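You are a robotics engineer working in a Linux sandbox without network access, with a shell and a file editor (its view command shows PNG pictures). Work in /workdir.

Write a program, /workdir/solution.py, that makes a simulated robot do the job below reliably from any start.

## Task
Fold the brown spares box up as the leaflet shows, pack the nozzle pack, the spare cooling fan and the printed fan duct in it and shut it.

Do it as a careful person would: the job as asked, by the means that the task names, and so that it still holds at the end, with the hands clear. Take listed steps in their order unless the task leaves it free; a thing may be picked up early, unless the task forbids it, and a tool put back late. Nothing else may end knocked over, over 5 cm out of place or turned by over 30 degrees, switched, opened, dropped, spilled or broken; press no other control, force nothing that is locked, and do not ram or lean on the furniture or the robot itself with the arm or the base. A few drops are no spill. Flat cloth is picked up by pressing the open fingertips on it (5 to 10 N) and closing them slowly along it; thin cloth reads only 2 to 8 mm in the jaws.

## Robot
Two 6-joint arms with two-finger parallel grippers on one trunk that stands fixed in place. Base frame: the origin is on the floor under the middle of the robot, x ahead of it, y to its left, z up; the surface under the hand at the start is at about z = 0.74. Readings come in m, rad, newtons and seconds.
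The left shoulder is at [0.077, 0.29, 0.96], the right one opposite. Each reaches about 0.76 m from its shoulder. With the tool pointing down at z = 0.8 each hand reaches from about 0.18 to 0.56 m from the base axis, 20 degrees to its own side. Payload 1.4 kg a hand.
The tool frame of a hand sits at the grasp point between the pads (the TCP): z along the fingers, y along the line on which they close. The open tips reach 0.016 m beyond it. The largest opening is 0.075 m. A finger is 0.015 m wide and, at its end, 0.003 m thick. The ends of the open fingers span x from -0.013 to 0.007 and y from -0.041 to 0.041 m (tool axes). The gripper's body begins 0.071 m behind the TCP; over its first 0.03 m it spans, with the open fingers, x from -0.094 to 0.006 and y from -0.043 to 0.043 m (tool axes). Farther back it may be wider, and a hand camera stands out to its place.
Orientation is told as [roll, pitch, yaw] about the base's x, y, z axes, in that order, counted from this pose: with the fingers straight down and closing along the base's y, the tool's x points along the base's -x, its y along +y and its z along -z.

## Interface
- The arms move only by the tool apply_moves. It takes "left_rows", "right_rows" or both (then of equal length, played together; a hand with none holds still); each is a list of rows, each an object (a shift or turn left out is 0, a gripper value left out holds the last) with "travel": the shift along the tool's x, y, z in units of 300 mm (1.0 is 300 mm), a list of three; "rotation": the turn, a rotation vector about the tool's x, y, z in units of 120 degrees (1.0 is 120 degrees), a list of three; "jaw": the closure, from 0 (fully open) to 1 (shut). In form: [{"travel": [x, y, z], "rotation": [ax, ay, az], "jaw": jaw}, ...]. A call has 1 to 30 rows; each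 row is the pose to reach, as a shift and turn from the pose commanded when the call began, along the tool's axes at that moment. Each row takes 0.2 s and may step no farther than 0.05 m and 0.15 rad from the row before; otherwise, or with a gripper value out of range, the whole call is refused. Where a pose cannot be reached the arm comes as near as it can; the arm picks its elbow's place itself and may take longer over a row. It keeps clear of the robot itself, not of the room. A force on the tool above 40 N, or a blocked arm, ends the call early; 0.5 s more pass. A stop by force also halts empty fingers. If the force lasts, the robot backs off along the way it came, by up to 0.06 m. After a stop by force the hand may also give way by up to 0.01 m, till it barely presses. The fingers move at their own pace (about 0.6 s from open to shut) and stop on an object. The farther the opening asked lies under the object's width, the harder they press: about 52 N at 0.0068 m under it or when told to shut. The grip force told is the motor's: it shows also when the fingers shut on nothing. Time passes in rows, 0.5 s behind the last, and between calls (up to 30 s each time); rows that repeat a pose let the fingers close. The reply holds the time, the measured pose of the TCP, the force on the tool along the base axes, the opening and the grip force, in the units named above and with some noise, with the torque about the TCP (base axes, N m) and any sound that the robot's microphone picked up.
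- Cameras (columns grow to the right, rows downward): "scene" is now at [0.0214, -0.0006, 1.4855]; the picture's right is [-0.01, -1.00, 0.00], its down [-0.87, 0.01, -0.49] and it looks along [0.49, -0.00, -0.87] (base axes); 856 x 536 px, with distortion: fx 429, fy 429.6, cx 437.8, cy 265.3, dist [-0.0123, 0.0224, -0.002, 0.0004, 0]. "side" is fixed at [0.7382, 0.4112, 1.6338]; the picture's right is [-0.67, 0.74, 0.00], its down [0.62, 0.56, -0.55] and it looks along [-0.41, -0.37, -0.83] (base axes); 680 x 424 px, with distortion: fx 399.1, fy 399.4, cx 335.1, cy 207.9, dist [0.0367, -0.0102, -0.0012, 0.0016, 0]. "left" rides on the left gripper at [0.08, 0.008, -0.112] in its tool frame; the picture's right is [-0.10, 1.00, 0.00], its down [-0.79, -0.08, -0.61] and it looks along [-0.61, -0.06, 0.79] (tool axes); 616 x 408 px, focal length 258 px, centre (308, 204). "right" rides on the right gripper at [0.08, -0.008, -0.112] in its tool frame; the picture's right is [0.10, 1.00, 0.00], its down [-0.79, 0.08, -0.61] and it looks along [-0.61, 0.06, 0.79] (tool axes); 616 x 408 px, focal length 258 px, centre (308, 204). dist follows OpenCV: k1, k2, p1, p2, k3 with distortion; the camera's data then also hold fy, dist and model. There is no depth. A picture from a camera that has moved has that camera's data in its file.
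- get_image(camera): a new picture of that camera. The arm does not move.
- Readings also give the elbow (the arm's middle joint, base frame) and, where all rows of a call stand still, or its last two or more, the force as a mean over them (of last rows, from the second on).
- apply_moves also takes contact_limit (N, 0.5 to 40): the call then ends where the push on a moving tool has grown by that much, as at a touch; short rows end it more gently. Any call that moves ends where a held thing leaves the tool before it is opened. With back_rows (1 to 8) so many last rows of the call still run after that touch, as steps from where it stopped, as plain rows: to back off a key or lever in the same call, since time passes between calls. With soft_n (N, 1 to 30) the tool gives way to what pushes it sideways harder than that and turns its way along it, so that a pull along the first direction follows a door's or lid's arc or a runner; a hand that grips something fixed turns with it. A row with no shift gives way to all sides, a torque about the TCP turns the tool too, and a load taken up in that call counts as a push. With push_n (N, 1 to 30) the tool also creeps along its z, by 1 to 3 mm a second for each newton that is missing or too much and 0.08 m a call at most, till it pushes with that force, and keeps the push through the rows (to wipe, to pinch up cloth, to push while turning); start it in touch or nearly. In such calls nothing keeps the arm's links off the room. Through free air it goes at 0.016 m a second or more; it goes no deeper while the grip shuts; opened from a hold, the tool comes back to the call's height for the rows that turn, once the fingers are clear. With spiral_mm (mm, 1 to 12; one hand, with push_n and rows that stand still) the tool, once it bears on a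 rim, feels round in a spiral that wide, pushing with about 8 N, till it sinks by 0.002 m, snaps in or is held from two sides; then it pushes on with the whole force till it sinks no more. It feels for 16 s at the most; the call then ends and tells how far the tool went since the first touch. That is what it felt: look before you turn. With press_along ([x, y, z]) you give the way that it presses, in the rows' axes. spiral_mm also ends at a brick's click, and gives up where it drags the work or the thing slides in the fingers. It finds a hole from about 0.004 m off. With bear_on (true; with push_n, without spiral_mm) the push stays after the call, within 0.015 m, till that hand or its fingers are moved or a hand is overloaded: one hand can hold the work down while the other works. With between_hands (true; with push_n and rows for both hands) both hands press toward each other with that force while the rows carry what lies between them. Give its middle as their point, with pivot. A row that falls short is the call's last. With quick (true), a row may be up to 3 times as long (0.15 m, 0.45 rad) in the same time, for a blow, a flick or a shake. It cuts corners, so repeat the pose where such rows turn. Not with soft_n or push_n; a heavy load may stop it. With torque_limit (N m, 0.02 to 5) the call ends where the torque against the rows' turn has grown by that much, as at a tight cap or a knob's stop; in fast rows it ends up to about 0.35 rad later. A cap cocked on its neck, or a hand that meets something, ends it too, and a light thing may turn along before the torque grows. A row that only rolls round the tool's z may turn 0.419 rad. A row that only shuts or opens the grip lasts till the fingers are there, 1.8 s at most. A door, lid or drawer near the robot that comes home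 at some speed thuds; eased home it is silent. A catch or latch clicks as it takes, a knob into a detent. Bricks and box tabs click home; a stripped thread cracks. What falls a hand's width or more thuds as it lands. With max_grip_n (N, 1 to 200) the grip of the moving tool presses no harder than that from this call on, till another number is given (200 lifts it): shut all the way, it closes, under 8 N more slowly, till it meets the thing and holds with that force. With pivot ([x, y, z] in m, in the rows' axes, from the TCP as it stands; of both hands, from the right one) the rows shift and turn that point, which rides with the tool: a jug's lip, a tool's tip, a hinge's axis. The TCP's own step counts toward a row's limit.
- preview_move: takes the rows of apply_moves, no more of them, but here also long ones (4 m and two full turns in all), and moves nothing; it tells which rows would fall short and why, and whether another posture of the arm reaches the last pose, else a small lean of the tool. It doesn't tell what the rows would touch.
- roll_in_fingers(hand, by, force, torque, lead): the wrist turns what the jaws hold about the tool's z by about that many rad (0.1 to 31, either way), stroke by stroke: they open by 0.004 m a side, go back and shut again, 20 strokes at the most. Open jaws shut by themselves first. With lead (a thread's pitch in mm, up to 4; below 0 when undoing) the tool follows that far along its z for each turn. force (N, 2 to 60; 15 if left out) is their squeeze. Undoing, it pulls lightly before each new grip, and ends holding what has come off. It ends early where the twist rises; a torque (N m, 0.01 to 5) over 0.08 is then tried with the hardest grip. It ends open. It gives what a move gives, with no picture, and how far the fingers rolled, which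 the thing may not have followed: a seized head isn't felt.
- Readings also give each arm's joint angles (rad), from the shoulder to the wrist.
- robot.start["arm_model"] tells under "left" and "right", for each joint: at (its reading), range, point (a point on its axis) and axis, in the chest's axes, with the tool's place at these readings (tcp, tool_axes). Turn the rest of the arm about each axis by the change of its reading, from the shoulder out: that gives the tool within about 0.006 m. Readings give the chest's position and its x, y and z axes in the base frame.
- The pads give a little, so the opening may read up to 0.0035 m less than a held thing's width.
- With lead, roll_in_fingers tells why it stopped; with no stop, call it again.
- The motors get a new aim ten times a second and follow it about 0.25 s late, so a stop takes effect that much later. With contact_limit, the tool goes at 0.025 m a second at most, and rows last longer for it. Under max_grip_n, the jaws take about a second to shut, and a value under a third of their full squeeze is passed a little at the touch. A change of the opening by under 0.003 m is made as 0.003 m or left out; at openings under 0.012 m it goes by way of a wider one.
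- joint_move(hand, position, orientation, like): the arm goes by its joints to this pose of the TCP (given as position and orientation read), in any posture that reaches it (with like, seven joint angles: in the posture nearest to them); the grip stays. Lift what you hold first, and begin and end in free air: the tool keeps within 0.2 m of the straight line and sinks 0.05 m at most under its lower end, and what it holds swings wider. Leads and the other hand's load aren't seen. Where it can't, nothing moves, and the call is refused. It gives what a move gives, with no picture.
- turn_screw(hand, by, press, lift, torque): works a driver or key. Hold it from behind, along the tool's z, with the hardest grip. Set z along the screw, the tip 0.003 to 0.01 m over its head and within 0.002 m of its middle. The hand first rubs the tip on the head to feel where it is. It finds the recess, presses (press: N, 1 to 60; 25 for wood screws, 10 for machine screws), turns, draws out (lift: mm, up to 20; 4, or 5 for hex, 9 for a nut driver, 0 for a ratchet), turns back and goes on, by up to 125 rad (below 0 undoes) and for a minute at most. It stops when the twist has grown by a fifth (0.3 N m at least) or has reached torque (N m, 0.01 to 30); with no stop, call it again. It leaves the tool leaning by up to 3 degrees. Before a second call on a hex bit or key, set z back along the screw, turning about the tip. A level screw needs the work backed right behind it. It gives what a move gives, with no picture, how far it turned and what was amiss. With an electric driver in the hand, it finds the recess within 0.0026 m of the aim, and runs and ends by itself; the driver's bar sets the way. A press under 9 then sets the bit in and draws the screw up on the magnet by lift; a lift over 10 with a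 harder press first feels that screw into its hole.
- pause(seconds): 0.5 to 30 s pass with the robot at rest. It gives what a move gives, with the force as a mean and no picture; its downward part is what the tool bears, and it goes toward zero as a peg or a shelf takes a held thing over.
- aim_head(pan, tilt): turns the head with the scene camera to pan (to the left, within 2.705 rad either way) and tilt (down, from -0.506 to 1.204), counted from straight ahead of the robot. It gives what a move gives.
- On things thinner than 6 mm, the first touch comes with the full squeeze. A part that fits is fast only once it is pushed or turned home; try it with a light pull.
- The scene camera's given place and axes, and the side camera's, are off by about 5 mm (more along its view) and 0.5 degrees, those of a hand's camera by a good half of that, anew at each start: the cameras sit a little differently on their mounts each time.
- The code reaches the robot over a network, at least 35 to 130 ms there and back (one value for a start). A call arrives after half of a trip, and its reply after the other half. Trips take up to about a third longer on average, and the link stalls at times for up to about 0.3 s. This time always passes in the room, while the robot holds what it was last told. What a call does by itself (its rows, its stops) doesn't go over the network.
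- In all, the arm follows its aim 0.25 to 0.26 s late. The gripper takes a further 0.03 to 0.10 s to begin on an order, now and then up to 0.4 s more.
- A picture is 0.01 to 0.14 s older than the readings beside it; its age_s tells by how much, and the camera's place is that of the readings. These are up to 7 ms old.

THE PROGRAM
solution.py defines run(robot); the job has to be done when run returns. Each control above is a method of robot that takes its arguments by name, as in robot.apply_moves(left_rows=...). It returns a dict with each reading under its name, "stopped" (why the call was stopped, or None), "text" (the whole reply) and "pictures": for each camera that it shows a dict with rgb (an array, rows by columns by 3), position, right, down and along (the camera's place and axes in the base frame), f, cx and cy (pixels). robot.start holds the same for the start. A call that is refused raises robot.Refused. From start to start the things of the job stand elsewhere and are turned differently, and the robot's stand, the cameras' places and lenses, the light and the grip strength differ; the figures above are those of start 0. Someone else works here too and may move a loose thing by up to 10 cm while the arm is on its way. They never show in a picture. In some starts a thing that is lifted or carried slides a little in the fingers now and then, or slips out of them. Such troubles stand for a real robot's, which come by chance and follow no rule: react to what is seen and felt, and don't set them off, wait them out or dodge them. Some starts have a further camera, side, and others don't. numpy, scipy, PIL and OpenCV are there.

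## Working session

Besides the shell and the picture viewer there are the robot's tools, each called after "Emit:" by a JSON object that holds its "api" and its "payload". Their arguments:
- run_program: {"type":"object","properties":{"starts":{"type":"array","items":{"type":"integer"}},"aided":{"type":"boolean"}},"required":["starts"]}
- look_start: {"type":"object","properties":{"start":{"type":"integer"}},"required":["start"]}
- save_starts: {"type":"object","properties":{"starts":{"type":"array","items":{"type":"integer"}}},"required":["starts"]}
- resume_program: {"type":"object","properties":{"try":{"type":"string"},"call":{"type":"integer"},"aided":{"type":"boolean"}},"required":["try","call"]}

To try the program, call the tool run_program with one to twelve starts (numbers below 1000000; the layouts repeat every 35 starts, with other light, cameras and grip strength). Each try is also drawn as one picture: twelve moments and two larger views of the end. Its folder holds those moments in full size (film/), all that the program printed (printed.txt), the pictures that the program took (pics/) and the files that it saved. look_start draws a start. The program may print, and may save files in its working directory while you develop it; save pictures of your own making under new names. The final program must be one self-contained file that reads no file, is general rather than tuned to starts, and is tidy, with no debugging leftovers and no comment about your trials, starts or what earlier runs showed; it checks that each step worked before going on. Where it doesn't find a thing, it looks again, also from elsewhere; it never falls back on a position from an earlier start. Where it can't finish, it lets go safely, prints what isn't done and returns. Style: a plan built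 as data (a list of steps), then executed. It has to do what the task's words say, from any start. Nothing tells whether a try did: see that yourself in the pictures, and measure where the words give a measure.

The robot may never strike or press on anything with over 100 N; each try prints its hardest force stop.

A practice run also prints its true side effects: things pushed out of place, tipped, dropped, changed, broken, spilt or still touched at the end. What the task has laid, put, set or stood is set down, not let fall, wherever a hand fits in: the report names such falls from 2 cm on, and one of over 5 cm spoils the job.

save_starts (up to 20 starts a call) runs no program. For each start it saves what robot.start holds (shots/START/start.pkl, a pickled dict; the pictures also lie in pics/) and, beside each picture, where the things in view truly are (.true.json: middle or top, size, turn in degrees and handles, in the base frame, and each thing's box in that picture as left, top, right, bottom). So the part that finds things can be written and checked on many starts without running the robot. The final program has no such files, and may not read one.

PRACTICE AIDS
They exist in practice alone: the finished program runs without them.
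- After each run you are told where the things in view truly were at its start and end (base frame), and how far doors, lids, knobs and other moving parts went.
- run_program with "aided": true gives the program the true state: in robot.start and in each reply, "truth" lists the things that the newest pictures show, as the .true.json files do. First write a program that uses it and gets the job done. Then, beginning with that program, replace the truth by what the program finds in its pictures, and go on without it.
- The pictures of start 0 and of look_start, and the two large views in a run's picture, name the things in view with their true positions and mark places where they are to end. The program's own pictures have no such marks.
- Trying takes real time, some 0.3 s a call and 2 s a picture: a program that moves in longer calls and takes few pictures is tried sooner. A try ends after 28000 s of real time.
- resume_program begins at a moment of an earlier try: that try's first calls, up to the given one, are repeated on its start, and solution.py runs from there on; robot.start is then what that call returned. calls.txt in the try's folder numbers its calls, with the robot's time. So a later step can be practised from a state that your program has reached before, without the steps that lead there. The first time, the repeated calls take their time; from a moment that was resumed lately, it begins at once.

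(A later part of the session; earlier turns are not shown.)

View /workdir/tmp/m218.png

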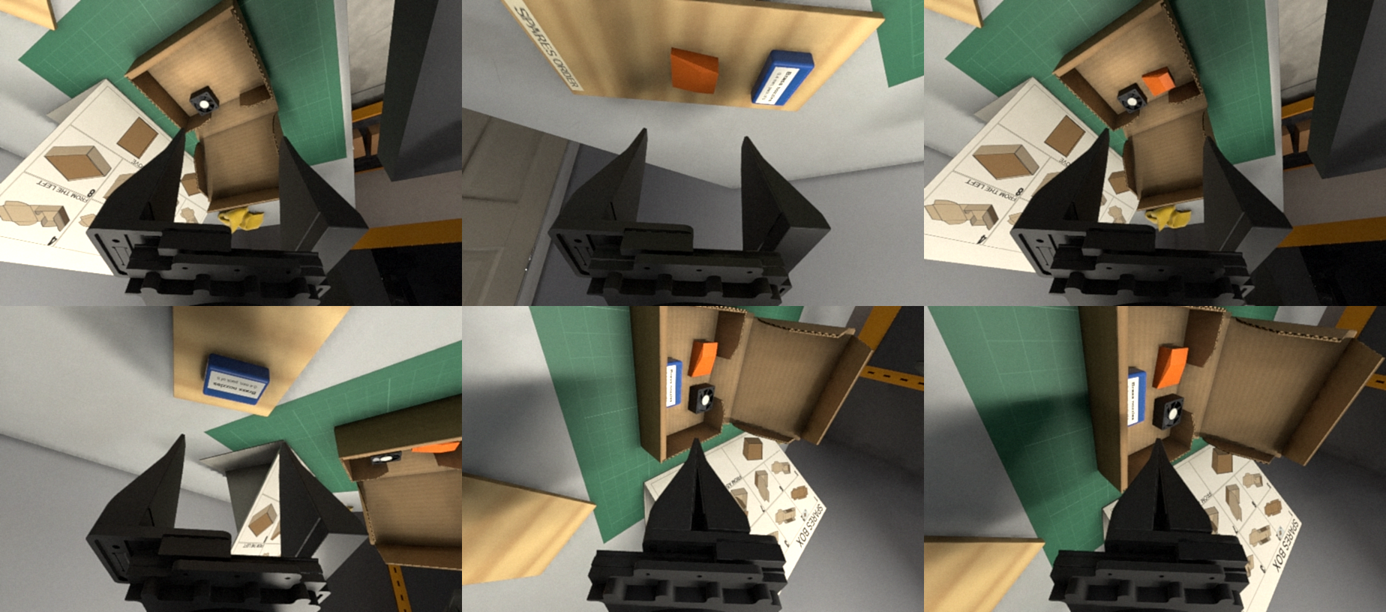

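```bash
cd /workdir && cat src/90_plan.py && sed -n 1,260p src/70_pack.py
```

```text
# ---------------------------------------------------------------- the job

class Job(Packer):

    def raise_side(self, hand, name):
        if self.box[name] < 25:
            self.lay_box(hand, *self.lane)
        self.raise_panel(hand, name, 49.2, 89, 84, beyond=6, places=(0, 20, -20))

    def crease_inner_wall(self, enough=47):
        self.raise_panel("left", "inner", 46.8, 54, enough, (3, 41), 0, places=(0, -15, 15, -30, 30))

    def curl_inner_wall(self):
        for _ in range(4):
            self.crease_inner_wall(44)
            if self.box["inner"] > 85:
                return
            self.pinch("left", "inner", 46.8, 170, [53], range(-20, 21, 5), 30)
            self.gauge("left", "inner", 32, 93)
        if self.box["inner"] <= 85:
            raise Setback("the inner wall does not curl")

    def raise_front_wall(self, enough=47):
        for _ in range(6):
            start = self.box["front"]
            if start > enough:
                return
            inset = np.interp(start, (0, 26, 33), (12, 16, 22))
            peak = self.pinch("left", "front", 56, 89, [inset], (-20, -25, -15, -30), 50)
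            self.belief.expect(6, top=self.box["top"], inner=self.box["inner"])
            self.gauge("left", "front", start, rest_angle(peak))
        if self.box["front"] <= enough:
            raise Setback("the front wall does not stay up")

    def rolled(self):
        return self.box["front"] > 84 and "click" in self.heard

    def lock_roll(self):
        if not self.rolled():
            self.raise_front_wall(42)
            self.pin("left", [(0, 100, 1.4), (0, 150, 1.4), (-40, 150, 1.4)], 10, (15, 0))
            self.heard = ""
            self.staple("right")
            self.press_ridge("left")
            self.park("right")
            self.view()
            self.belief.loosen(0.006, 2)
            self.look("left", self.guesses(ROLL_CHOICES))
        if not self.rolled():
            raise Setback("the tabs are not in their slots")
        self.belief.lock("front", "top", "inner", "sideL", "sideR", "fearL", "fearR")

    def card_outside(self, camera):
        """The area (m2) over which card shows beyond the outline of the shut box."""
        view = TopView(camera, self.box.at(0, 0, 50), (0.125, 0.11), 0.001, self.room.hides)
        covered = self.box.folded(**SHUT).cast(camera.p, view.points.reshape(-1, 3))[0] >= 0
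        covered = view.around(covered.reshape(view.seen.shape), 0.004)
        beneath = camera.p + (view.points - camera.p) * (camera.p[2] - TABLE) / (camera.p - view.middle)[2]
        plain = (block_distance(beneath, *self.room.blocks["board"]) > 0.025) & (beneath[..., 0] > self.table_edge)
        return (view.seen & view.shows_card() & plain & ~covered).sum() * view.pitch ** 2

    def shut_lid(self):
        if self.box["back"] + self.box["lid"] < 165:
            self.sweep("left", 66)
            self.tuck_flap("right")
        self.park("left")
        self.view("right")
        self.belief.loosen(0.008, 3)
        outside = self.card_outside(self.look("right", self.guesses([SHUT])))
        log('  outside',round(outside*1e6),fm([self.box['back'],self.box['lid']]))
        if outside > 0.0003:
            self.belief.unsettle("back", "lid")
            raise Setback("the lid is not shut with its wings and flap inside")
        self.park()

    def let_go(self):
        """Take both hands off the work and out of the way; a spare in the fingers stays there."""
        for hand in HANDS:
            here = self.here(hand)
            gap = 0.0 if self.carrying and hand == "right" else min(here.gap + 0.015, OPEN)
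            free = here.changed(0.003 * Z, gap=gap)
            with suppress(Setback):
                self.follow(0.004, HOLD, **{hand: [free] * 3 + [free.changed(-0.04 * free.R[:, 2]), above(free, 0.07)]
                                            if here.tip[2] < TABLE + 0.2 else free})
        for hand in HANDS:
            with suppress(Setback):
                self.park(hand)
        self.park()
        if self.arms["right"].gap < 0.012:
            self.carrying = None

    def recover(self, nearer):
        """Let go, find everything anew and put the box back in its lane, or a little nearer than that."""
        self.let_go()
        self.refind_box()
        self.search("leaflet or the board", self.find_surroundings)
        for name in SPARES:
            if name in self.stowed:
                self.note_spare(name, self.box.at(*self.stowed[name][0]), self.box.yaw + self.stowed[name][1])
            elif not (self.carrying and self.carrying[0] == name):
                self.search(name, partial(self.find_spare, name, reach=0.45))
        if self.lane and self.box["lid"] < 50:
            astray = abs(self.box.yaw) > 12 or (abs(self.box_course()[-1].p - self.box.p) > (0.02, 0.04, 1)).any()
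            if nearer and not astray:
                self.lane = np.subtract(self.lane, (0.008, 0.012, 0))
                self.slide_box("left", self.box_course())
            if nearer or astray:
                self.lay_box("left", *self.lane)
                self.park("left")

    def give_up(self):
        with suppress(Setback, self.robot.Refused):
            if self.carrying:
                self.set_spare_down("right", partial(self.halts, "right"))
        with suppress(Setback, self.robot.Refused):
            self.let_go()


PLAN = [
    ("find the things", Job.survey),
    ("gauge the left arm", Job.calibrate, "left"),
    ("look again", Job.survey),
    ("raise one side", Job.raise_handle, "left"),
    ("lay the box ready", Job.lay_box, "left", 0.108, 0.41, 0.21),
    ("clear the way", Job.park, "left"),
    ("gauge the right arm", Job.calibrate, "right"),
    ("raise the near side", Job.raise_side, "left", "sideL"),
    ("raise the far side", Job.raise_side, "left", "sideR"),
    ("crease the inner wall", Job.crease_inner_wall),
    ("draw the box near", Job.lay_box, "left", 0.075, 0.41, 0.21),
    *[("fold an ear in", Job.fold_ear, "left", ear) for ear in ("fearL", "fearR", "bearR", "bearL")],
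    ("curl the inner wall", Job.curl_inner_wall),
    ("raise the front wall", Job.raise_front_wall),
    ("lay the box between the arms", Job.lay_box, "left", 0.105, 0.405, 0.14),
    ("roll the front wall over till its tabs click", Job.lock_roll),
    ("crease the flap", Job.raise_panel, "left", "flap", 39.8, 55, 49),
    *[("fold a wing in", partial(Job.raise_panel, beyond=3, places=(0, 10, -10)), "left", wing, 40.5, 95, 90)
      for wing in ("wingL", "wingR")],
    ("lift the lid", Job.lift_lid, "left"),
    ("stand the back wall up", Job.stand_lid, "left"),
    ("clear the way", Job.park, "left"),
    *[("pack the " + name, Job.pack, "right", name) for name in BERTHS],
    ("shut the lid", Job.shut_lid),
]


def carry_out(job, label, action, *arguments):
    """Take one step of the plan, starting anew from a fresh look after a setback; returns whether it worked."""
    setbacks = []
    while len(setbacks) < 6:
        try:
            if setbacks:
                job.recover(nearer=isinstance(setbacks[-1], OutOfReach))
            action(job, *arguments)
            return True
        except (Setback, job.robot.Refused) as setback:
            print(f"{label}: {setback}")
            setbacks.append(setback)
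            setback_log(job,setback)
    return False


# ---------------------------------------------------------------- packing

# Place on the box's floor (mm), and the yaws in the box that suit each spare.
BERTHS = {FAN: ((31, 35), (0, 90, 180, 270)), DUCT: ((-31, 35), (0, 90, 180, 270)), PACK: ((0, -19), (0, 180))}
HOLD = 12             # newtons with which a spare is gripped


def grip_on(name, foot, yaw, side, pitch, play=0.0, skew=0.0, short=0.0):
    """The fingertips at a spare's foot or short of it, closing along its y (side 0, 180) or its x (side 90, 270)."""
    width = np.ptp(SPARES[name], axis=0)[0 if side % 180 else 1]
    if name == DUCT and side % 180:
        foot, width = foot + about(Z, yaw) @ (0, 0.014, 0), 0.028
    facing = about(Z, yaw + side + skew)
    return Pose(foot + facing @ (-short, 0, 0.006 * sin(-pitch)), facing @ about(Y, pitch) @ DOWN,
                min(width + play, OPEN))


def above(pose, height=0.06):
    return pose.changed(height * (Z - 0.4 * pose.R[:, 2]))


class Packer(Folder):
    """Puts the spares in the box."""

    def berths(self, name):
        """Where in the box a spare is to lie: at its own place, or the nearest one that is free."""
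        wanted, yaws = BERTHS[name]
        outline = SPARES[name][SPARES[name][:, 2] == 0] * 1000
        rim = np.vstack([outline, (outline + np.roll(outline, 1, 0)) / 2, [[0, 0, 0]]])

        def cost(place):
            points = np.array([self.box.at(*point) for point in rim + (*place, 8)])
            room = min([0.007] + [block_distance(points, *self.room.blocks[other]).min() for other in self.stowed])
            return norm(np.subtract(place, wanted)) / 1000 - 20 * room

        length, width = outline.max(0)[:2]
        grid = product(np.linspace(length - 55, 55 - length, 9), np.linspace(width - 45, 35, 11))
        place = min([wanted, *grid], key=cost)
        return [(self.box.at(*place, 1.4), self.box.yaw + yaw) for yaw in yaws]

    def halts(self, hand):
        """Free places within easy reach where a spare can be set down to be gripped anew."""
        shoulder, places = self.arms[hand].points[0], []
        for radius, bearing in product((0.42, 0.47, 0.37), range(-15, 46, 6)):
            foot = self.ground(shoulder + about(Z, bearing * -np.sign(shoulder[1])) @ X * radius)
            rim = foot + 0.045 * np.array([(cos(a), sin(a), 0.1) for a in range(0, 360, 45)])
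            level = all(self.ground(point)[2] == foot[2] for point in rim) and rim[:, 0].min() > self.table_edge
            room = [block_distance(foot, *block) for key, block in self.room.blocks.items() if key != "board"]
            if level and min(self.box.distance(foot), *room) > 0.06:
                places += [(foot, bearing * -np.sign(shoulder[1]) + yaw) for yaw in range(0, 360, 90)]
        return places[:16]

    def best_setting(self, hand, name, side, pitch, places):
        """How well, where among places and at what pitch a spare gripped in this way can be set down."""
        def worth(way):
            pose = grip_on(name, *places[way[0]], side, way[1], 0.008)
            ease = self.ease(hand, [above(pose, 0.07), pose.changed(0.006 * Z)], ())
            return min(ease, 0.2) + 1 - (way[1] - pitch) / 60 if ease else 0

        way = max(product(range(len(places)), (pitch, pitch + 12)), key=worth)
        return worth(way), *way

    def plan_move(self, hand, name, places, skews=(0,), short=0.0):
        """Side, pitch, skew and shortfall of the grip that takes a spare to one of the places most easily, or None."""
        ways = []
        for side, pitch, skew in product((0, 90, 180, 270), (-15, -30, -45, -52), skews):
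            pose = grip_on(name, *self.spares[name], side, pitch, 0.024, skew, short)
            ease = self.ease(hand, [above(pose), pose.changed(0.006 * Z)], ())
            setting = ease and self.best_setting(hand, name, side, pitch, places)[0]
            if setting:
                narrow = name == DUCT and side % 180 > 0
                score = min(ease, 0.2) + setting + pitch / 400 - abs(skew) / 200 + 0.05 * narrow
                ways.append((score, side, pitch, skew, short))
        log('  move',name,fm(max(ways),1,3) if ways else None)
        return max(ways)[1:] if ways else None

    def sight(self, hand, name, near):
        """Find a spare by the hand's camera, one in the box from high above; returns how much higher it seems."""
        inside = self.box.distance(near) < 0.01
        if inside:
            self.view(hand)
        camera = self.look(hand) if inside else self.picture(hand)
        if not self.find_spare(name, camera, near, 0.14, 0.001):
            raise Setback(f"the {name} is not where it should be")
        return 0.0 if inside else self.range_spare(name, camera)

    def take_spare(self, hand, name):
        """Grip a spare and lift it; returns whether it is gripped squarely."""
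        for _ in range(4):
            self.room.blocks.pop(name, None)
            grip = self.plan_move(hand, name, self.berths(name))
            for short in (0.0, 0.008, 0.016, 0.03):
                grip = grip or self.plan_move(hand, name, self.halts(hand), (0, 20, -20), short)
            if not grip:
                raise Setback(f"the {hand} arm does not reach the {name}")
            (side, pitch, skew, short), (foot, yaw) = grip, self.spares[name]
            self.go(hand, above(grip_on(name, foot, yaw, side, pitch, 0.05, skew, short)))
            rise = self.sight(hand, name, foot)
            found, turned = self.spares[name]
            turned = (turned - yaw + ALIKE[name] / 2) % ALIKE[name] - ALIKE[name] / 2
            if norm(found - foot) < (0.005 if short else 0.025) and abs(turned) < 20:
                break
        else:
            raise Setback(f"the {name} does not stay in one place")
        self.room.blocks.pop(name)
        pose = partial(grip_on, name, found + 0.7 * rise * Z, yaw + turned, side, pitch, skew=skew, short=short)
        wide = pose(0.026)
        self.follow(0.005, **{hand: [above(wide), above(wide, 0.03)] + [wide.changed(z * Z) for z in (0.004, -0.001)]})
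        trace('down',self,hand)
        self.follow(0.003, HOLD, 0.02, **{hand: [pose(-0.008)] * 4})
        trace('shut',self,hand)
        if self.arms[hand].gap < pose(-0.014).gap:
            raise Setback(f"the fingers have missed the {name}")
        self.carrying = name, side, pitch
        self.follow(0.006, HOLD, OPEN, **{hand: [pose(-0.008).changed(0.015 * Z), above(pose(-0.008))]})
        trace('lifted',self,hand)
        return not (skew or short)

    def set_spare_down(self, hand, find_places):
        """Set the spare in the fingers down at one of the places that find_places gives, if the arm can."""
        (name, side, pitch), places = self.carrying, find_places()
        worth, choice, pitch = self.best_setting(hand, name, side, pitch, places)
        if not worth:
            return False

        def pose(play):
            return grip_on(name, *places[choice], side, pitch, play)

        self.go(hand, above(pose(0), 0.07).changed(gap=0.0))
        if self.box.distance(pose(0).tip) < 0.01:
            self.room.laden = hand
            try:
                self.look(hand)
            finally:
                self.room.laden = None
            places = find_places()
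        if self.arms[hand].gap < 0.012:
            raise Slipped(f"the {name} has left the fingers")
        there = pose(-0.008)
        clear = there.changed(-0.3 * max(0, (places[choice][0] - self.box.p) @ self.box.R[:, 1]) * self.box.R[:, 1])
        self.follow(0.005, HOLD, OPEN, **{hand: [above(clear, 0.065), clear.changed(0.025 * Z),
                                                 there.changed(0.006 * Z), there.changed(-0.002 * Z)]})
        trace('set',self,hand)
        loose, self.carrying = pose(0).changed(gap=min(self.arms[hand].gap + 0.01, OPEN)), None
        self.follow(0.002, **{hand: [loose] * 3})
        self.follow(0.005, **{hand: [above(loose, 0.02), above(loose, 0.07)]})
        self.note_spare(name, *places[choice])
        trace('off',self,hand)
        return True

    def spot_of(self, foot):
        """The point of the box's floor (mm) that is nearest to a point in the room."""
        return np.r_[(foot - self.box.p) @ self.box.R[:, :2] * 1000, 1.4]

    def packed(self, name):
        """Whether a spare lies in the box, clear of where the wings and the flap will be."""
        foot, yaw = self.spares[name]
        corners = (SPARES[name] @ about(Z, yaw).T + foot - self.box.p) @ self.box.R
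        if abs(corners[:, 0]).max() < 0.076 and corners[:, 1].min() > -0.057 and corners[:, 1].max() < 0.082:
            self.stowed[name] = self.spot_of(foot), yaw - self.box.yaw
        return name in self.stowed

    def nudge(self, hand, name):
        """Drag a spare that lies in the box toward its place, with the shut fingertips pressed on its top."""
        (foot, yaw), berth = self.spares[name], self.berths(name)[0][0]
        self.room.blocks.pop(name, None)
        self.park(OTHER[hand])
        self.pin(hand, [(*self.spot_of(foot)[:2], 1.4 + 1000 * SPARES[name][:, 2].max())], 4, (0, -15, 15))
        shift = np.clip((berth - foot) * (1, 1, 0), -0.02, 0.02)
        self.follow(0.004, **{hand: self.goal[hand].changed(shift, force=2 * unit(shift) - 4 * Z)})
        trace('nudged',self,hand)
        self.unpin(hand)
        self.park(hand)
        self.note_spare(name, foot + shift, yaw)
        self.belief.loosen(0.006, 2)

    def carry(self, hand, name):
        """Take a spare to the box, or else to where it can be gripped better."""
        squarely = self.carrying or self.take_spare(hand, name)
        if not (squarely and self.set_spare_down(hand, partial(self.berths, name))
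                or self.set_spare_down(hand, partial(self.halts, hand))):
            raise Setback(f"the {hand} arm finds no place for the {name}")

    def pack(self, hand, name):
        for attempt in range(5):
            spot = self.spot_of(self.spares[name][0])
            if self.carrying or (abs(spot[:2]) > (85, 68)).any():
                self.carry(hand, name)
            elif (spot[1] > BERTHS[name][0][1] - 20 or attempt > 2) and self.packed(name):
                return
            else:
                self.nudge(OTHER[hand], name)
            self.sight(hand, name, self.spares[name][0])
        if not self.packed(name):
            raise Setback(f"the {name} is not in the box")
```

```bash
cd /workdir && cat src/50_rig.py | sed -n 1,260p
```

```text
# ---------------------------------------------------------------- moving

class Pose:
    """A pose of the tool, told by the tip of one finger (-1, 1) or the middle between the tips (0)."""

    def __init__(self, tip, R, gap=OPEN, finger=0, force=(0, 0, 0), torque=(0, 0, 0)):
        self.tip, self.R, self.gap, self.finger = np.array(tip, float), R, gap, finger
        self.force, self.torque = np.array(force, float), np.array(torque, float)

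    @property
    def point(self):
        return np.array([0.001, self.finger * max(self.gap, 0) / 2, REACH])

    @property
    def p(self):
        return self.tip - self.R @ self.point

    def changed(self, shift=(0, 0, 0), **changes):
        return Pose(**{**vars(self), "tip": self.tip + shift, **changes})

    def by(self, finger):
        """The same pose, told by another finger."""
        return self.changed(self.R[:, 1] * (finger - self.finger) * self.gap / 2, finger=finger)

    def toward(self, other, share):
        start = vars(self.by(other.finger))
        blend = {key: start[key] + (value - start[key]) * share for key, value in vars(other).items() if key != "R"}
        return Pose(R=self.R @ turn(rotvec(self.R.T @ other.R) * share), **blend)


def tool_axes(fingers, camera=None, closing=None):
    """Tool axes from the fingers' direction and roughly where the camera sits or the jaws close."""
    z = unit(fingers)
    y = unit(np.cross(z, camera)) if closing is None else unit(closing - z * (z @ closing))
    return np.column_stack([np.cross(y, z), y, z])


DOWN = tool_axes(-Z, camera=-X)


class Rig:
    """The robot, moved by joint paths and by true poses."""

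    def __init__(self, robot):
        self.robot = robot
        self.arms = {hand: Arm(hand, robot.start) for hand in HANDS}
        self.belief, self.room = Belief(self.arms), Room(self.arms)
        self.goal = {hand: self.here(hand) for hand in HANDS}
        self.gains = {name: white_balance(picture) for name, picture in robot.start["pictures"].items()}
        self.heard = ""

    @property
    def box(self):
        return self.belief.box

    def here(self, hand):
        arm = self.arms[hand]
        p, R = arm.pose()
        return Pose(p + R @ (0.001, 0, REACH), R, arm.gap)

    def take(self, reply):
        for arm in self.arms.values():
            arm.read(reply)
        self.heard += " ".join(line for line in reply["text"].splitlines() if line.startswith("heard"))
        return reply

    def play(self, paths, **options):
        """Run through joint paths {hand: [(readings, gap), ...]}, a row for each entry."""
        while any(paths.values()):
            paths = {hand: self.paced(hand, path) for hand, path in paths.items()}
            count = max(len(path) for path in paths.values())
            paths = {hand: path + path[-1:] * (count - len(path)) for hand, path in paths.items()}
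            resting = {hand: (arm.q, arm.told) for hand, arm in self.arms.items()
                       if all(norm(q - arm.wanted) < 0.003 for q, _ in paths.get(hand, ()))}
            rows = {hand + "_rows": self.arms[hand].rows(path[:30]) for hand, path in paths.items()}
            reply = self.take(self.robot.apply_moves(**rows, **options))
            short = re.search(r"\(row (\d+):.*short by", reply["text"])
            if reply["stopped"] and not short:
                for hand, arm in self.arms.items():
                    arm.aim_at(*resting.get(hand, (arm.q, arm.told)))
                    arm.adrift, self.goal[hand] = True, self.here(hand)
                raise (Slipped if "left the tool" in reply["stopped"] else Setback)(reply["stopped"])
            if short:
                for hand in paths:
                    arm = self.arms[hand]
                    arm.wanted, arm.aim, arm.aim_pose = arm.aims[min(int(short[1]), len(arm.aims)) - 1]
                    arm.adrift, self.goal[hand] = True, self.here(hand)
                self.room.spacing += 0.004 * ("other arm" in reply["text"])
                raise Setback("a move fell short")
            paths = {hand: path[30:] for hand, path in paths.items()}

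    def paced(self, hand, path):
        """The path with rows put in wherever a step would be too long."""
        arm, out = self.arms[hand], []
        last, last_pose = arm.wanted, arm.chain(arm.wanted)
        for q, gap in path:
            p, R = arm.chain(q)[:2]
            count = int(max(norm(p - last_pose[0]) / 0.036, norm(rotvec(last_pose[1].T @ R)) / 0.11,
                            abs(q - last).max() / 0.14)) + 1
            out += [(last + (q - last) * k / count, gap) for k in range(1, count + 1)]
            last, last_pose = q, (p, R)
        return out

    def joint_path(self, hand, poses):
        arm, path = self.arms[hand], []
        q = arm.q
        for pose in poses:
            q, short = arm.solve(pose.p, pose.R, q)
            if short > 0.03:
                raise OutOfReach(f"the {hand} arm does not reach")
            aim = q + arm.straining(q, pose.tip, pose.force, pose.torque)
            path.append((np.clip(aim, arm.limits[0] + 0.01, arm.limits[1] - 0.01), pose.gap))
        return path

    def follow(self, step=0.008, squeeze=200, bite=0.0, **routes):
        """Take each hand through its poses in straight lines, by about step (m) a row.

        The jaws aim bite (m) under the poses' gap, and press with squeeze (N) at most.
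        """
        routes = {hand: [self.goal[hand]] + (r if isinstance(r, list) else [r]) for hand, r in routes.items()}
        legs = max(len(r) for r in routes.values())
        routes = {hand: r + r[-1:] * (legs - len(r)) for hand, r in routes.items()}
        dense = {hand: [] for hand in routes}
        for k in range(legs - 1):
            count = int(max(max(norm(a.p - b.p), 0.06 * norm(rotvec(a.R.T @ b.R)), abs(a.gap - b.gap) / 2,
                                norm(a.force - b.force) * step / 4) / step
                            for a, b in (r[k:k + 2] for r in routes.values()))) + 1
            for hand, r in routes.items():
                dense[hand] += [r[k].toward(r[k + 1], (j + 1) / count) for j in range(count)]
        paths = {hand: self.joint_path(hand, poses) for hand, poses in dense.items()}
        self.goal.update({hand: r[-1] for hand, r in routes.items()})
        self.play({hand: [(q, gap - bite) for q, gap in path] for hand, path in paths.items()}, max_grip_n=squeeze)

    def persist(self, hand, pose, step, rows=1):
        """Go to the pose even though what the fingers touch gives way meanwhile."""
        for _ in range(3):
            with suppress(Slipped):
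                return self.follow(step, **{hand: [pose] * rows})

    def insist(self, hand, pose, most, step=0.005, **grip):
        """Go to the pose against a resistance of up to `most` N; returns how far it is missed."""
        force = self.goal[hand].force
        for _ in range(4):
            self.follow(step, **grip, **{hand: pose.changed(force=force)})
            miss = pose.tip - self.here(hand).by(pose.finger).tip
            if norm(miss) < 0.002 or norm(force) > 0.99 * most:
                break
            force = force + 0.8 * self.arms[hand].stiffness(pose.tip) @ miss
            force *= min(1, most / norm(force))
        return miss

    def wait(self, seconds):
        self.take(self.robot.pause(seconds=seconds))

    def swing(self, hand, postures, gap):
        """Go by the joints through these postures."""
        path, last = [], self.arms[hand].wanted
        for q in postures:
            count = int(abs(q - last).max() / 0.1) + 1
            path += [(last + (q - last) * k / count, gap) for k in range(1, count + 1)]
            last = q
        self.play({hand: path})
        self.goal[hand] = self.here(hand)

    def posture(self, hand, pose, within=0.001):
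        """Readings that reach the pose, or None."""
        arm = self.arms[hand]
        bearing = np.arctan2(*(pose.p - arm.points[0])[1::-1])
        for seed in (arm.q, arm.facing(bearing)):
            q, short = arm.solve(pose.p, pose.R, seed)
            if short < within:
                return q
        return None

    def bears(self, hand, q, pose):
        """Whether the arm can be aimed as far beyond the posture as the pose's force needs."""
        arm = self.arms[hand]
        if not pose.force.any():
            return True
        strain = arm.straining(q, pose.tip, pose.force, pose.torque)
        room = block_distance(balls(arm, q + strain, pose.gap), *TRUNK) - RADII
        return abs(strain).max() < 0.44 and room.min() > 0.005

    def rehearse(self, hand, poses, touching=NAMES):
        """Postures for as many of the poses as the arm can go through, and its least margin up to each.

        The hand may touch the panels named in touching, and those that lie flat.
        """
        arm, q = self.arms[hand], self.posture(hand, poses[0])
        postures, margins, touching = [], [1.0], [*touching, *self.box.flat()]
        for pose in poses if q is not None else ():
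            before = q
            q, short = arm.solve(pose.p, pose.R, q)
            margin = min((q - arm.limits[0]).min(), (arm.limits[1] - q).min(), (q[2] - 0.15) / 2,
                         30 * self.room.clearance(hand, q, pose.gap),
                         0.06 + 20 * (self.box.distance(balls(arm, q, pose.gap), touching) - RADII).min())
            if short > 0.001 or abs(q - before).max() > 1.2 or margin < 0.06 or not self.bears(hand, q, pose):
                break
            postures.append(q)
            margins.append(min(margin, margins[-1]))
        return postures, margins[1:]

    def ease(self, hand, poses, touching=NAMES):
        """The least margin with which an arm goes through all these poses, 0 if it cannot."""
        postures, margins = self.rehearse(hand, poses, touching)
        return margins[-1] if len(postures) == len(poses) else 0.0

    def go(self, hand, pose, within=0.01):
        """Bring the hand to the pose through free air."""
        q = self.posture(hand, pose, within)
        if q is None:
            raise OutOfReach(f"the {hand} arm does not reach")
        self.go_to_posture(hand, q, pose.gap)
        self.goal[hand] = pose

    def go_to_posture(self, hand, q, gap):
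        arm = self.arms[hand]
        narrow = arm.gap if arm.grip > 3 else min(gap, arm.gap)
        for width, margin in ((max(gap, arm.gap), 0.025), (narrow, 0.015), (narrow, 0.005)):
            way = self.room.route(hand, arm.wanted, q, width, self.box, margin)
            if way:
                break
        else:
            raise OutOfReach(f"the {hand} arm finds no free way")
        self.swing(hand, way, min(gap, width))
        if gap > width:
            self.swing(hand, [q], gap)
        if arm.adrift:
            p, R = arm.aim_pose
            angles = Rotation.from_matrix(R @ np.diag([-1.0, 1.0, -1.0])).as_euler("xyz")
            self.take(self.robot.joint_move(hand=hand, position=p.tolist(), orientation=angles.tolist(),
                                            like=np.insert(arm.aim, 2, 0).tolist()))
            arm.adrift = False

    def look(self, name, guesses=(lambda: None,), suspects=(), share=0.45):
        """Take in a picture of the box; one that does not bear out where the box should be changes nothing."""
        camera, belief = self.picture(name), self.belief
        before = belief.snapshot()
        edges = belief.see_best(camera, name, guesses, self.room.hides)
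        if name in HANDS:
            edges = belief.mend(belief.reseat(edges, name, self.room.hides), name, self.room.hides, suspects)
        fits = edges.fits()
        seen_log(self,name,before,edges,fits)
        if fits.sum() < max(25, share * len(fits)):
            belief.go_back(before)
            raise Setback("the box is not as it was thought to be")
        return camera

    def gauge(self, hand, name, low, high):
        """Look how far a crease stands, which should be somewhere from low to high."""
        angles = np.linspace(high, low, int((high - low) / 18) + 2)
        self.look(hand, [partial(self.belief.expect, 8, **{name: angle}) for angle in angles], [name])
        return self.box[name]

    def picture(self, name):
        camera = Camera(self.robot.get_image(camera=name)["pictures"][name], self.gains[name])
        if name in HANDS:
            arm = self.arms[name]
            R = camera.R @ arm.eye_axes.T
            p, _, points, axes = arm.chain(arm.q)
```

```bash
cd /workdir && cat exp/e8.py; cat exp/probe.py; cat build.sh; grep -n "def " src/60_fold.py; sed -n '/def pin_pose/,/def unpin/p' src/60_fold.py
```

```text
run=runner(lambda rig:steps(rig))
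def run(robot):
    print([l for l in robot.start["text"].split("\n") if not l.startswith(("chest","head","left_ft","right_ft","left_el","right_el"))])
    for c in ("scene","left","right"): robot.get_image(camera=c)
    raise RuntimeError("probe only")
#!/bin/bash
# build.sh [exp file]: solution.py = src/* (+ dev harness + experiment)
cd /workdir; if [ -n "$1" ]; then cat $(ls src/*.py | grep -v 99_) exp/_dev.py "$1" > solution.py; else cat src/*.py > solution.py; fi
python3 -m py_compile solution.py
6:def rest_angle(peak):
11:def peak_for(rest):
15:def pinch_course(length, start, inset, most_lean, peak):
21:    def edge(angle):
39:def held(box, name, spot, heading, flip, gap=0.0):
49:    def __init__(self, robot):
54:    def plan_pinch(self, hand, name, length, start, insets, peak, places, leans):
74:    def pinch_pose(crease, inset, inner, pitch, row, press=0.0, share=0.0, brace=0.0):
81:    def pinch(self, hand, name, length, peak, insets, places=(0,), steepest=60):
91:        def pose(row, *load):
94:        def extent(box):
133:    def raise_panel(self, hand, name, length, rest, enough, inside=(3, 45), beyond=10, **options):
148:    def grip_card(self, hand, wide, shut):
156:    def ear_pose(self, name, angle, grip, gap, upright=False):
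162:    def plan_ear(self, hand, name, peak, holds):
182:    def bend_ear(self, hand, name, peak):
187:        def pose(angle, gap=0.0, back=0.0, upright=True):
218:    def fold_ear(self, hand, name):
228:    def box_course(self):
244:    def sliding(self, course, name, along, pitch, flip):
249:    def plan_slide(self, hand, course):
251:        def worth(way):
258:    def slide_box(self, hand, course):
265:        def opened(pose, back):
280:    def raise_handle(self, hand):
291:    def lay_box(self, hand, *lane):
301:    def pin_pose(self, spot, yaw, lean, pitch):
304:    def plan_pin(self, hand, spots, leans, others=(), boxes=()):
312:        def worth(way):
327:    def look_ahead(self, hand, pose):
340:    def pin(self, hand, spots, push, leans, others=(), boxes=()):
364:    def unpin(self, hand):
368:    def staple(self, hand):
372:        def poses(finger, lean, pitch):
413:    def press_ridge(self, hand):
417:        def pose(along, heading, lean):
422:        def worth(way):
437:        def land():
446:        def land_again():
453:        def astray(inward=0.005):
457:        def press(push):
465:        def close(gap):
493:    def lift_lid(self, hand):
499:        def stages(steepest):
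503:        def poses(steepest, *grip):
506:        def worth(way):
514:        def pose(box, gap=0.0, back=0.0):
536:    def sweep(self, hand, last):
543:        def poses(finger, pitch):
572:    def stand_lid(self, hand):
585:    def tuck_flap(self, hand):
590:        def pitched(y, z, lean, pitch):
597:        def cradle(lid, forward, down):
601:        def lid_angle():
605:        def feed(deeper, firmness):
    def pin_pose(self, spot, yaw, lean, pitch):
        return Pose(self.box.at(*spot), self.box.R @ about(X, -lean) @ about(Z, yaw) @ about(Y, pitch) @ DOWN, 0.0)

    def plan_pin(self, hand, spots, leans, others=(), boxes=()):
        """The worth and the way of holding the box down on one of these spots (mm).

        The hand leans toward the lid by one of leans. It stays clear of the other arm in the postures others,
        and of the box as it will be in boxes.
        """
        arm, others = self.arms[hand], [(q, 0.04) for q in others]

        def worth(way):
            there = self.pin_pose(*way).changed(0.003 * Z)
            postures, margins = self.rehearse(hand, [there], ())
            if not postures:
                return -2
            q, (_, yaw, lean, pitch) = postures[0], way
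            points, strain = balls(arm, q, 0.0), arm.straining(q, there.tip, -10 * Z, np.zeros(3))
            aloof = norm(points - there.tip) > 0.02
            room = min([self.room.clearance(hand, q, 0.0), self.room.apart(hand, q, 0.0, others, strain)]
                       + [(box.distance(points) - RADII)[aloof].min() + 0.01 for box in boxes])
            awkward = abs(pitch) + abs(lean - leans[0]) + abs(yaw) / 5
            return min(margins[0], 0.3) + 20 * min(room, 0.02) - awkward / 300

        return max((worth(way), way) for way in product(spots, range(-135, 181, 45), leans, (0, -15, -30, 15)))

    def look_ahead(self, hand, pose):
        """Look at the box from a little short of the pose, if there is room for that."""
        other = self.arms[OTHER[hand]]
        for ahead in (pose.R[:, 2], self.box.R[:, 1]):
            short = pose.changed(-0.05 * ahead)
            postures = self.rehearse(hand, [short], ())[0]
            if postures and self.room.apart(hand, postures[0], short.gap, [(other.q, other.gap)]) > 0.005:
                log('  ahead',fm(ahead,1,1))
                with suppress(OutOfReach):
                    self.go(hand, short)
                    self.look(hand, share=0.3)
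                return

    def pin(self, hand, spots, push, leans, others=(), boxes=()):
        """Hold the box down with the shut fingertips."""
        worth, way = self.plan_pin(hand, spots, leans, [*others, self.arms[OTHER[hand]].q], boxes)
        log('  pin',way,round(worth,2))
        if worth < -0.05:
            raise OutOfReach(f"the {hand} hand finds no place to hold the box down")
        self.look_ahead(hand, self.pin_pose(*way).changed(0.05 * Z))
        aside = 0.0
        for _ in range(4):
            self.go(hand, self.pin_pose(*way).changed(0.04 * Z))
            self.look(hand, share=0.3)
            there = self.pin_pose(*way).changed(aside * self.box.R[:, 1])
            self.follow(0.005, **{hand: [there.changed(0.015 * Z), there.changed(-0.002 * Z),
                                         there.changed(force=-push * Z)]})
            trace('pinned',self,hand)
            here = self.here(hand).changed(gap=0.0)
            if here.tip[2] > there.tip[2] - 0.012:
                return
            aside -= 0.003 * np.sign((here.tip - there.tip) @ self.box.R[:, 1])
            self.goal[hand] = here
            self.follow(0.005, **{hand: here.changed(0.09 * Z)})
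            self.belief.loosen(0.006, 2)
        raise Setback(f"the {hand} hand slips off the box")

    def unpin(self, hand):
```

```bash
cd /workdir && grep -n joint_move runs/108_start223/calls.txt | tr '\n' ';'; echo; awk '{printf "%s:%s:%s ", $1,$2,substr($4,1,1)}' runs/108_start223/calls.txt | cut -c1-4200; ls runs/108_start223/pics | grep png | tr '\n' ' ' | cut -c1-1500
```

```text
50:50 125.3 s joint_move;58:58 145.7 s joint_move;67:67 169.0 s joint_move;115:115 256.6 s joint_move;134:134 289.1 s joint_move;177:177 436.4 s joint_move;202:202 530.6 s joint_move;223:223 583.8 s joint_move;242:242 629.2 s joint_move;245:245 638.1 s joint_move;337:337 931.9 s joint_move;358:358 989.4 s joint_move;451:451 1241.1 s joint_move;477:477 1335.7 s joint_move;598:598 1633.0 s joint_move;600:600 1637.5 s joint_move;
1:3.1:a 2:5.7:a 3:6.9:a 4:6.9:g 5:7.2:g 6:7.6:g 7:10.5:a 8:10.7:g 9:14.2:a 10:14.3:g 11:19.0:a 12:19.0:g 13:21.9:a 14:22.0:g 15:26.3:a 16:26.4:g 17:29.9:a 18:30.0:g 19:35.1:a 20:35.9:a 21:36.7:a 22:36.8:g 23:37.0:g 24:37.1:g 25:41.8:a 26:41.9:g 27:45.1:a 28:46.9:a 29:50.5:a 30:61.1:p 31:66.3:a 32:66.4:g 33:73.6:a 34:75.0:a 35:75.0:g 36:78.5:a 37:80.3:a 38:83.6:a 39:94.2:p 40:99.3:a 41:99.4:g 42:107.2:a 43:107.3:g 44:111.2:a 45:112.8:a 46:116.5:a 47:120.5:a 48:120.6:g 49:124.5:a 50:125.3:j 51:125.4:g 52:129.7:a 53:131.2:a 54:137.3:a 55:141.7:a 56:141.8:g 57:144.9:a 58:145.7:j 59:145.8:g 60:148.3:a 61:150.2:a 62:154.4:a 63:156.9:a 64:157.0:g 65:161.4:a 66:168.2:a 67:169.0:j 68:169.0:g 69:172.7:a 70:172.8:g 71:175.3:a 72:175.3:g 73:178.9:a 74:178.9:g 75:182.1:a 76:182.1:g 77:188.9:a 78:189.9:a 79:194.4:a 80:194.5:g 81:197.7:a 82:199.3:a 83:203.0:a 84:213.6:p 85:218.6:a 86:218.7:g 87:222.6:a 88:222.6:g 89:226.8:a 90:228.4:a 91:233.1:a 92:233.9:p 93:235.4:a 94:236.8:a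 95:237.8:a 96:238.8:a 97:239.7:a 98:240.8:a 99:241.6:a 100:242.7:a 101:243.4:a 102:244.5:a 103:245.5:a 104:246.6:a 105:247.4:a 106:248.4:a 107:249.4:a 108:250.4:a 109:251.2:a 110:252.3:a 111:253.1:a 112:254.1:a 113:254.8:a 114:255.6:a 115:256.6:j 116:257.4:a 117:257.5:g 118:259.9:a 119:260.0:g 120:260.7:g 121:262.9:a 122:262.9:g 123:263.4:g 124:264.0:g 125:264.5:g 126:272.0:a 127:272.1:g 128:276.7:a 129:278.3:a 130:283.4:a 131:286.4:a 132:286.4:g 133:288.3:a 134:289.1:j 135:289.2:g 136:294.5:a 137:295.7:a 138:299.5:a 139:310.1:p 140:314.9:a 141:314.9:g 142:322.8:a 143:324.2:a 144:324.3:g 145:329.8:a 146:331.2:a 147:334.8:a 148:345.4:p 149:350.1:a 150:350.2:g 151:357.3:a 152:357.4:g 153:360.6:a 154:362.2:a 155:365.2:a 156:375.8:p 157:380.0:a 158:380.1:g 159:383.6:a 160:383.7:g 161:387.6:a 162:389.1:a 163:392.3:a 164:402.9:p 165:407.3:a 166:407.4:g 167:412.6:a 168:412.7:g 169:415.4:a 170:417.3:a 171:419.3:a 172:421.9:a 173:421.9:g 174:428.5:a 175:428.6:g 176:435.6:a 177:436.4:j 178:436.4:g 179:437.5:a 180:437.6:g 181:441.2:a 182:441.3:g 183:443.6:a 184:445.5:a 185:452.1:a 186:455.0:a 187:465.6:p 188:468.4:a 189:470.8:a 190:475.0:a 191:480.8:a 192:480.9:g 193:493.1:a 194:493.2:g 195:501.2:a 196:503.6:a 197:510.0:a 198:516.6:a 199:521.5:a 200:528.4:a 201:529.8:a 202:530.6:j 203:531.4:a 204:532.1:a 205:532.2:g 206:534.6:a 207:534.7:g 208:534.8:g 209:537.2:a 210:537.2:g 211:537.7:g 212:538.3:g 213:538.9:g 214:551.9:a 215:552.0:g 216:560.1:a 217:562.5:a 218:568.9:a 219:569.9:a 220:574.9:a 221:581.6:a 222:583.0:a 223:583.8:j 224:584.6:a 225:585.4:a 226:585.5:g 227:587.8:a 228:587.9:g 229:588.1:g 230:590.4:a 231:590.5:g 232:590.9:g 233:591.5:g 234:592.0:g 235:605.1:a 236:605.2:g 237:613.4:a 238:615.8:a 239:617.1:a 240:623.5:a 241:628.4:a 242:629.2:j 243:635.9:a 244:637.3:a 245:638.1:j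 246:638.9:a 247:639.7:a 248:639.8:g 249:642.1:a 250:642.2:g 251:642.4:g 252:644.7:a 253:644.7:g 254:645.1:g 255:645.7:g 256:646.2:g 257:659.1:a 258:659.1:g 259:667.3:a 260:670.1:a 261:670.1:g 262:671.2:a 263:671.3:g 264:674.7:a 265:674.7:g 266:677.0:a 267:679.9:a 268:686.5:a 269:689.3:a 270:699.9:p 271:702.6:a 272:705.0:a 273:709.2:a 274:716.0:a 275:718.6:a 276:718.7:g 277:732.5:a 278:732.5:g 279:740.4:a 280:740.4:g 281:741.5:a 282:741.6:g 283:744.9:a 284:745.0:g 285:747.2:a 286:749.8:a 287:756.4:a 288:759.6:a 289:770.2:p 290:773.0:a 291:775.4:a 292:779.6:a 293:786.2:a 294:786.3:g 295:800.5:a 296:800.6:g 297:807.9:a 298:807.9:g 299:809.0:a 300:809.1:g 301:812.4:a 302:812.5:g 303:814.9:a 304:817.1:a 305:823.8:a 306:826.6:a 307:837.2:p 308:840.0:a 309:842.4:a 310:846.6:a 311:852.5:a 312:852.6:g 313:856.8:a 314:856.9:g 315:862.4:a 316:864.3:a 317:869.9:a 318:880.5:p 319:884.7:a 320:884.7:g 321:887.4:a 322:887.4:g 323:892.7:a 324:894.1:a 325:897.2:a 326:907.8:p 327:912.6:a 328:912.6:g 329:914.6:a 330:914.7:g 331:920.8:a 332:922.2:a 333:925.8:a 334:928.8:a 335:928.9:g 336:931.1:a 337:931.9:j 338:931.9:g 339:938.0:a 340:939.4:a 341:941.8:a 342:952.4:p 343:957.1:a 344:957.3:g 345:962.4:a 346:962.5:g 347:964.9:a 348:967.1:a 349:970.7:a 350:973.3:a 351:973.4:g 352:979.6:a 353:979.6:g 354:980.9:a 355:981.0:g 356:984.3:a 357:988.6:a 358:989.4:j 359:989.5:g 360:992.2:a 361:993.6:a 362:994.4:a 363:995.2:a
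000_left.png 000_right.png 000_scene.png 000_side.png 005_scene.png 006_scene.png 007_scene.png 009_left.png 012_left.png 014_left.png 017_left.png 019_left.png 022_left.png 027_scene.png 028_scene.png 029_scene.png 031_left.png 041_left.png 045_left.png 054_left.png 057_left.png 063_left.png 067_left.png 074_left.png 077_left.png 083_left.png 088_right.png 091_right.png 093_right.png 095_right.png 098_right.png 103_left.png 110_left.png 112_left.png 144_scene.png 146_left.png 147_left.png 149_scene.png 150_scene.png 151_scene.png 152_scene.png 154_left.png 160_left.png 163_left.png 170_left.png 174_left.png 181_left.png 183_left.png 190_left.png 192_left.png 199_left.png 202_left.png 207_left.png 209_left.png 213_right.png 215_right.png 217_left.png 228_left.png 231_left.png 243_scene.png 245_left.png 246_left.png 248_scene.png 249_scene.png 250_scene.png 251_scene.png 253_left.png 265_scene.png 267_left.png 268_left.png 270_scene.png 271_scene.png 272_scene.png 273_scene.png 275_left.png 288_scene.png 290_left.png 291_left.png 293_scene.png 294_scene.png 295_scene.png 296_scene.png 298_left.png 301_right.png 303_right.png 305_left.png 317_left.png 320_left.png 322_right.png 324_right.png 326_left.png 337_left.png 339_left.png 341_right.png 343_right.png 345_left.png 356_left.png 358_left.png 365_left.png 367_left.png 374_left.png 376_left.png 381_left.png 384_left.png 391_left.png 393_left.png 398_left.png 400_left.png 402_left.png 406_right.png 429_left.png 451_left.png 45
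```

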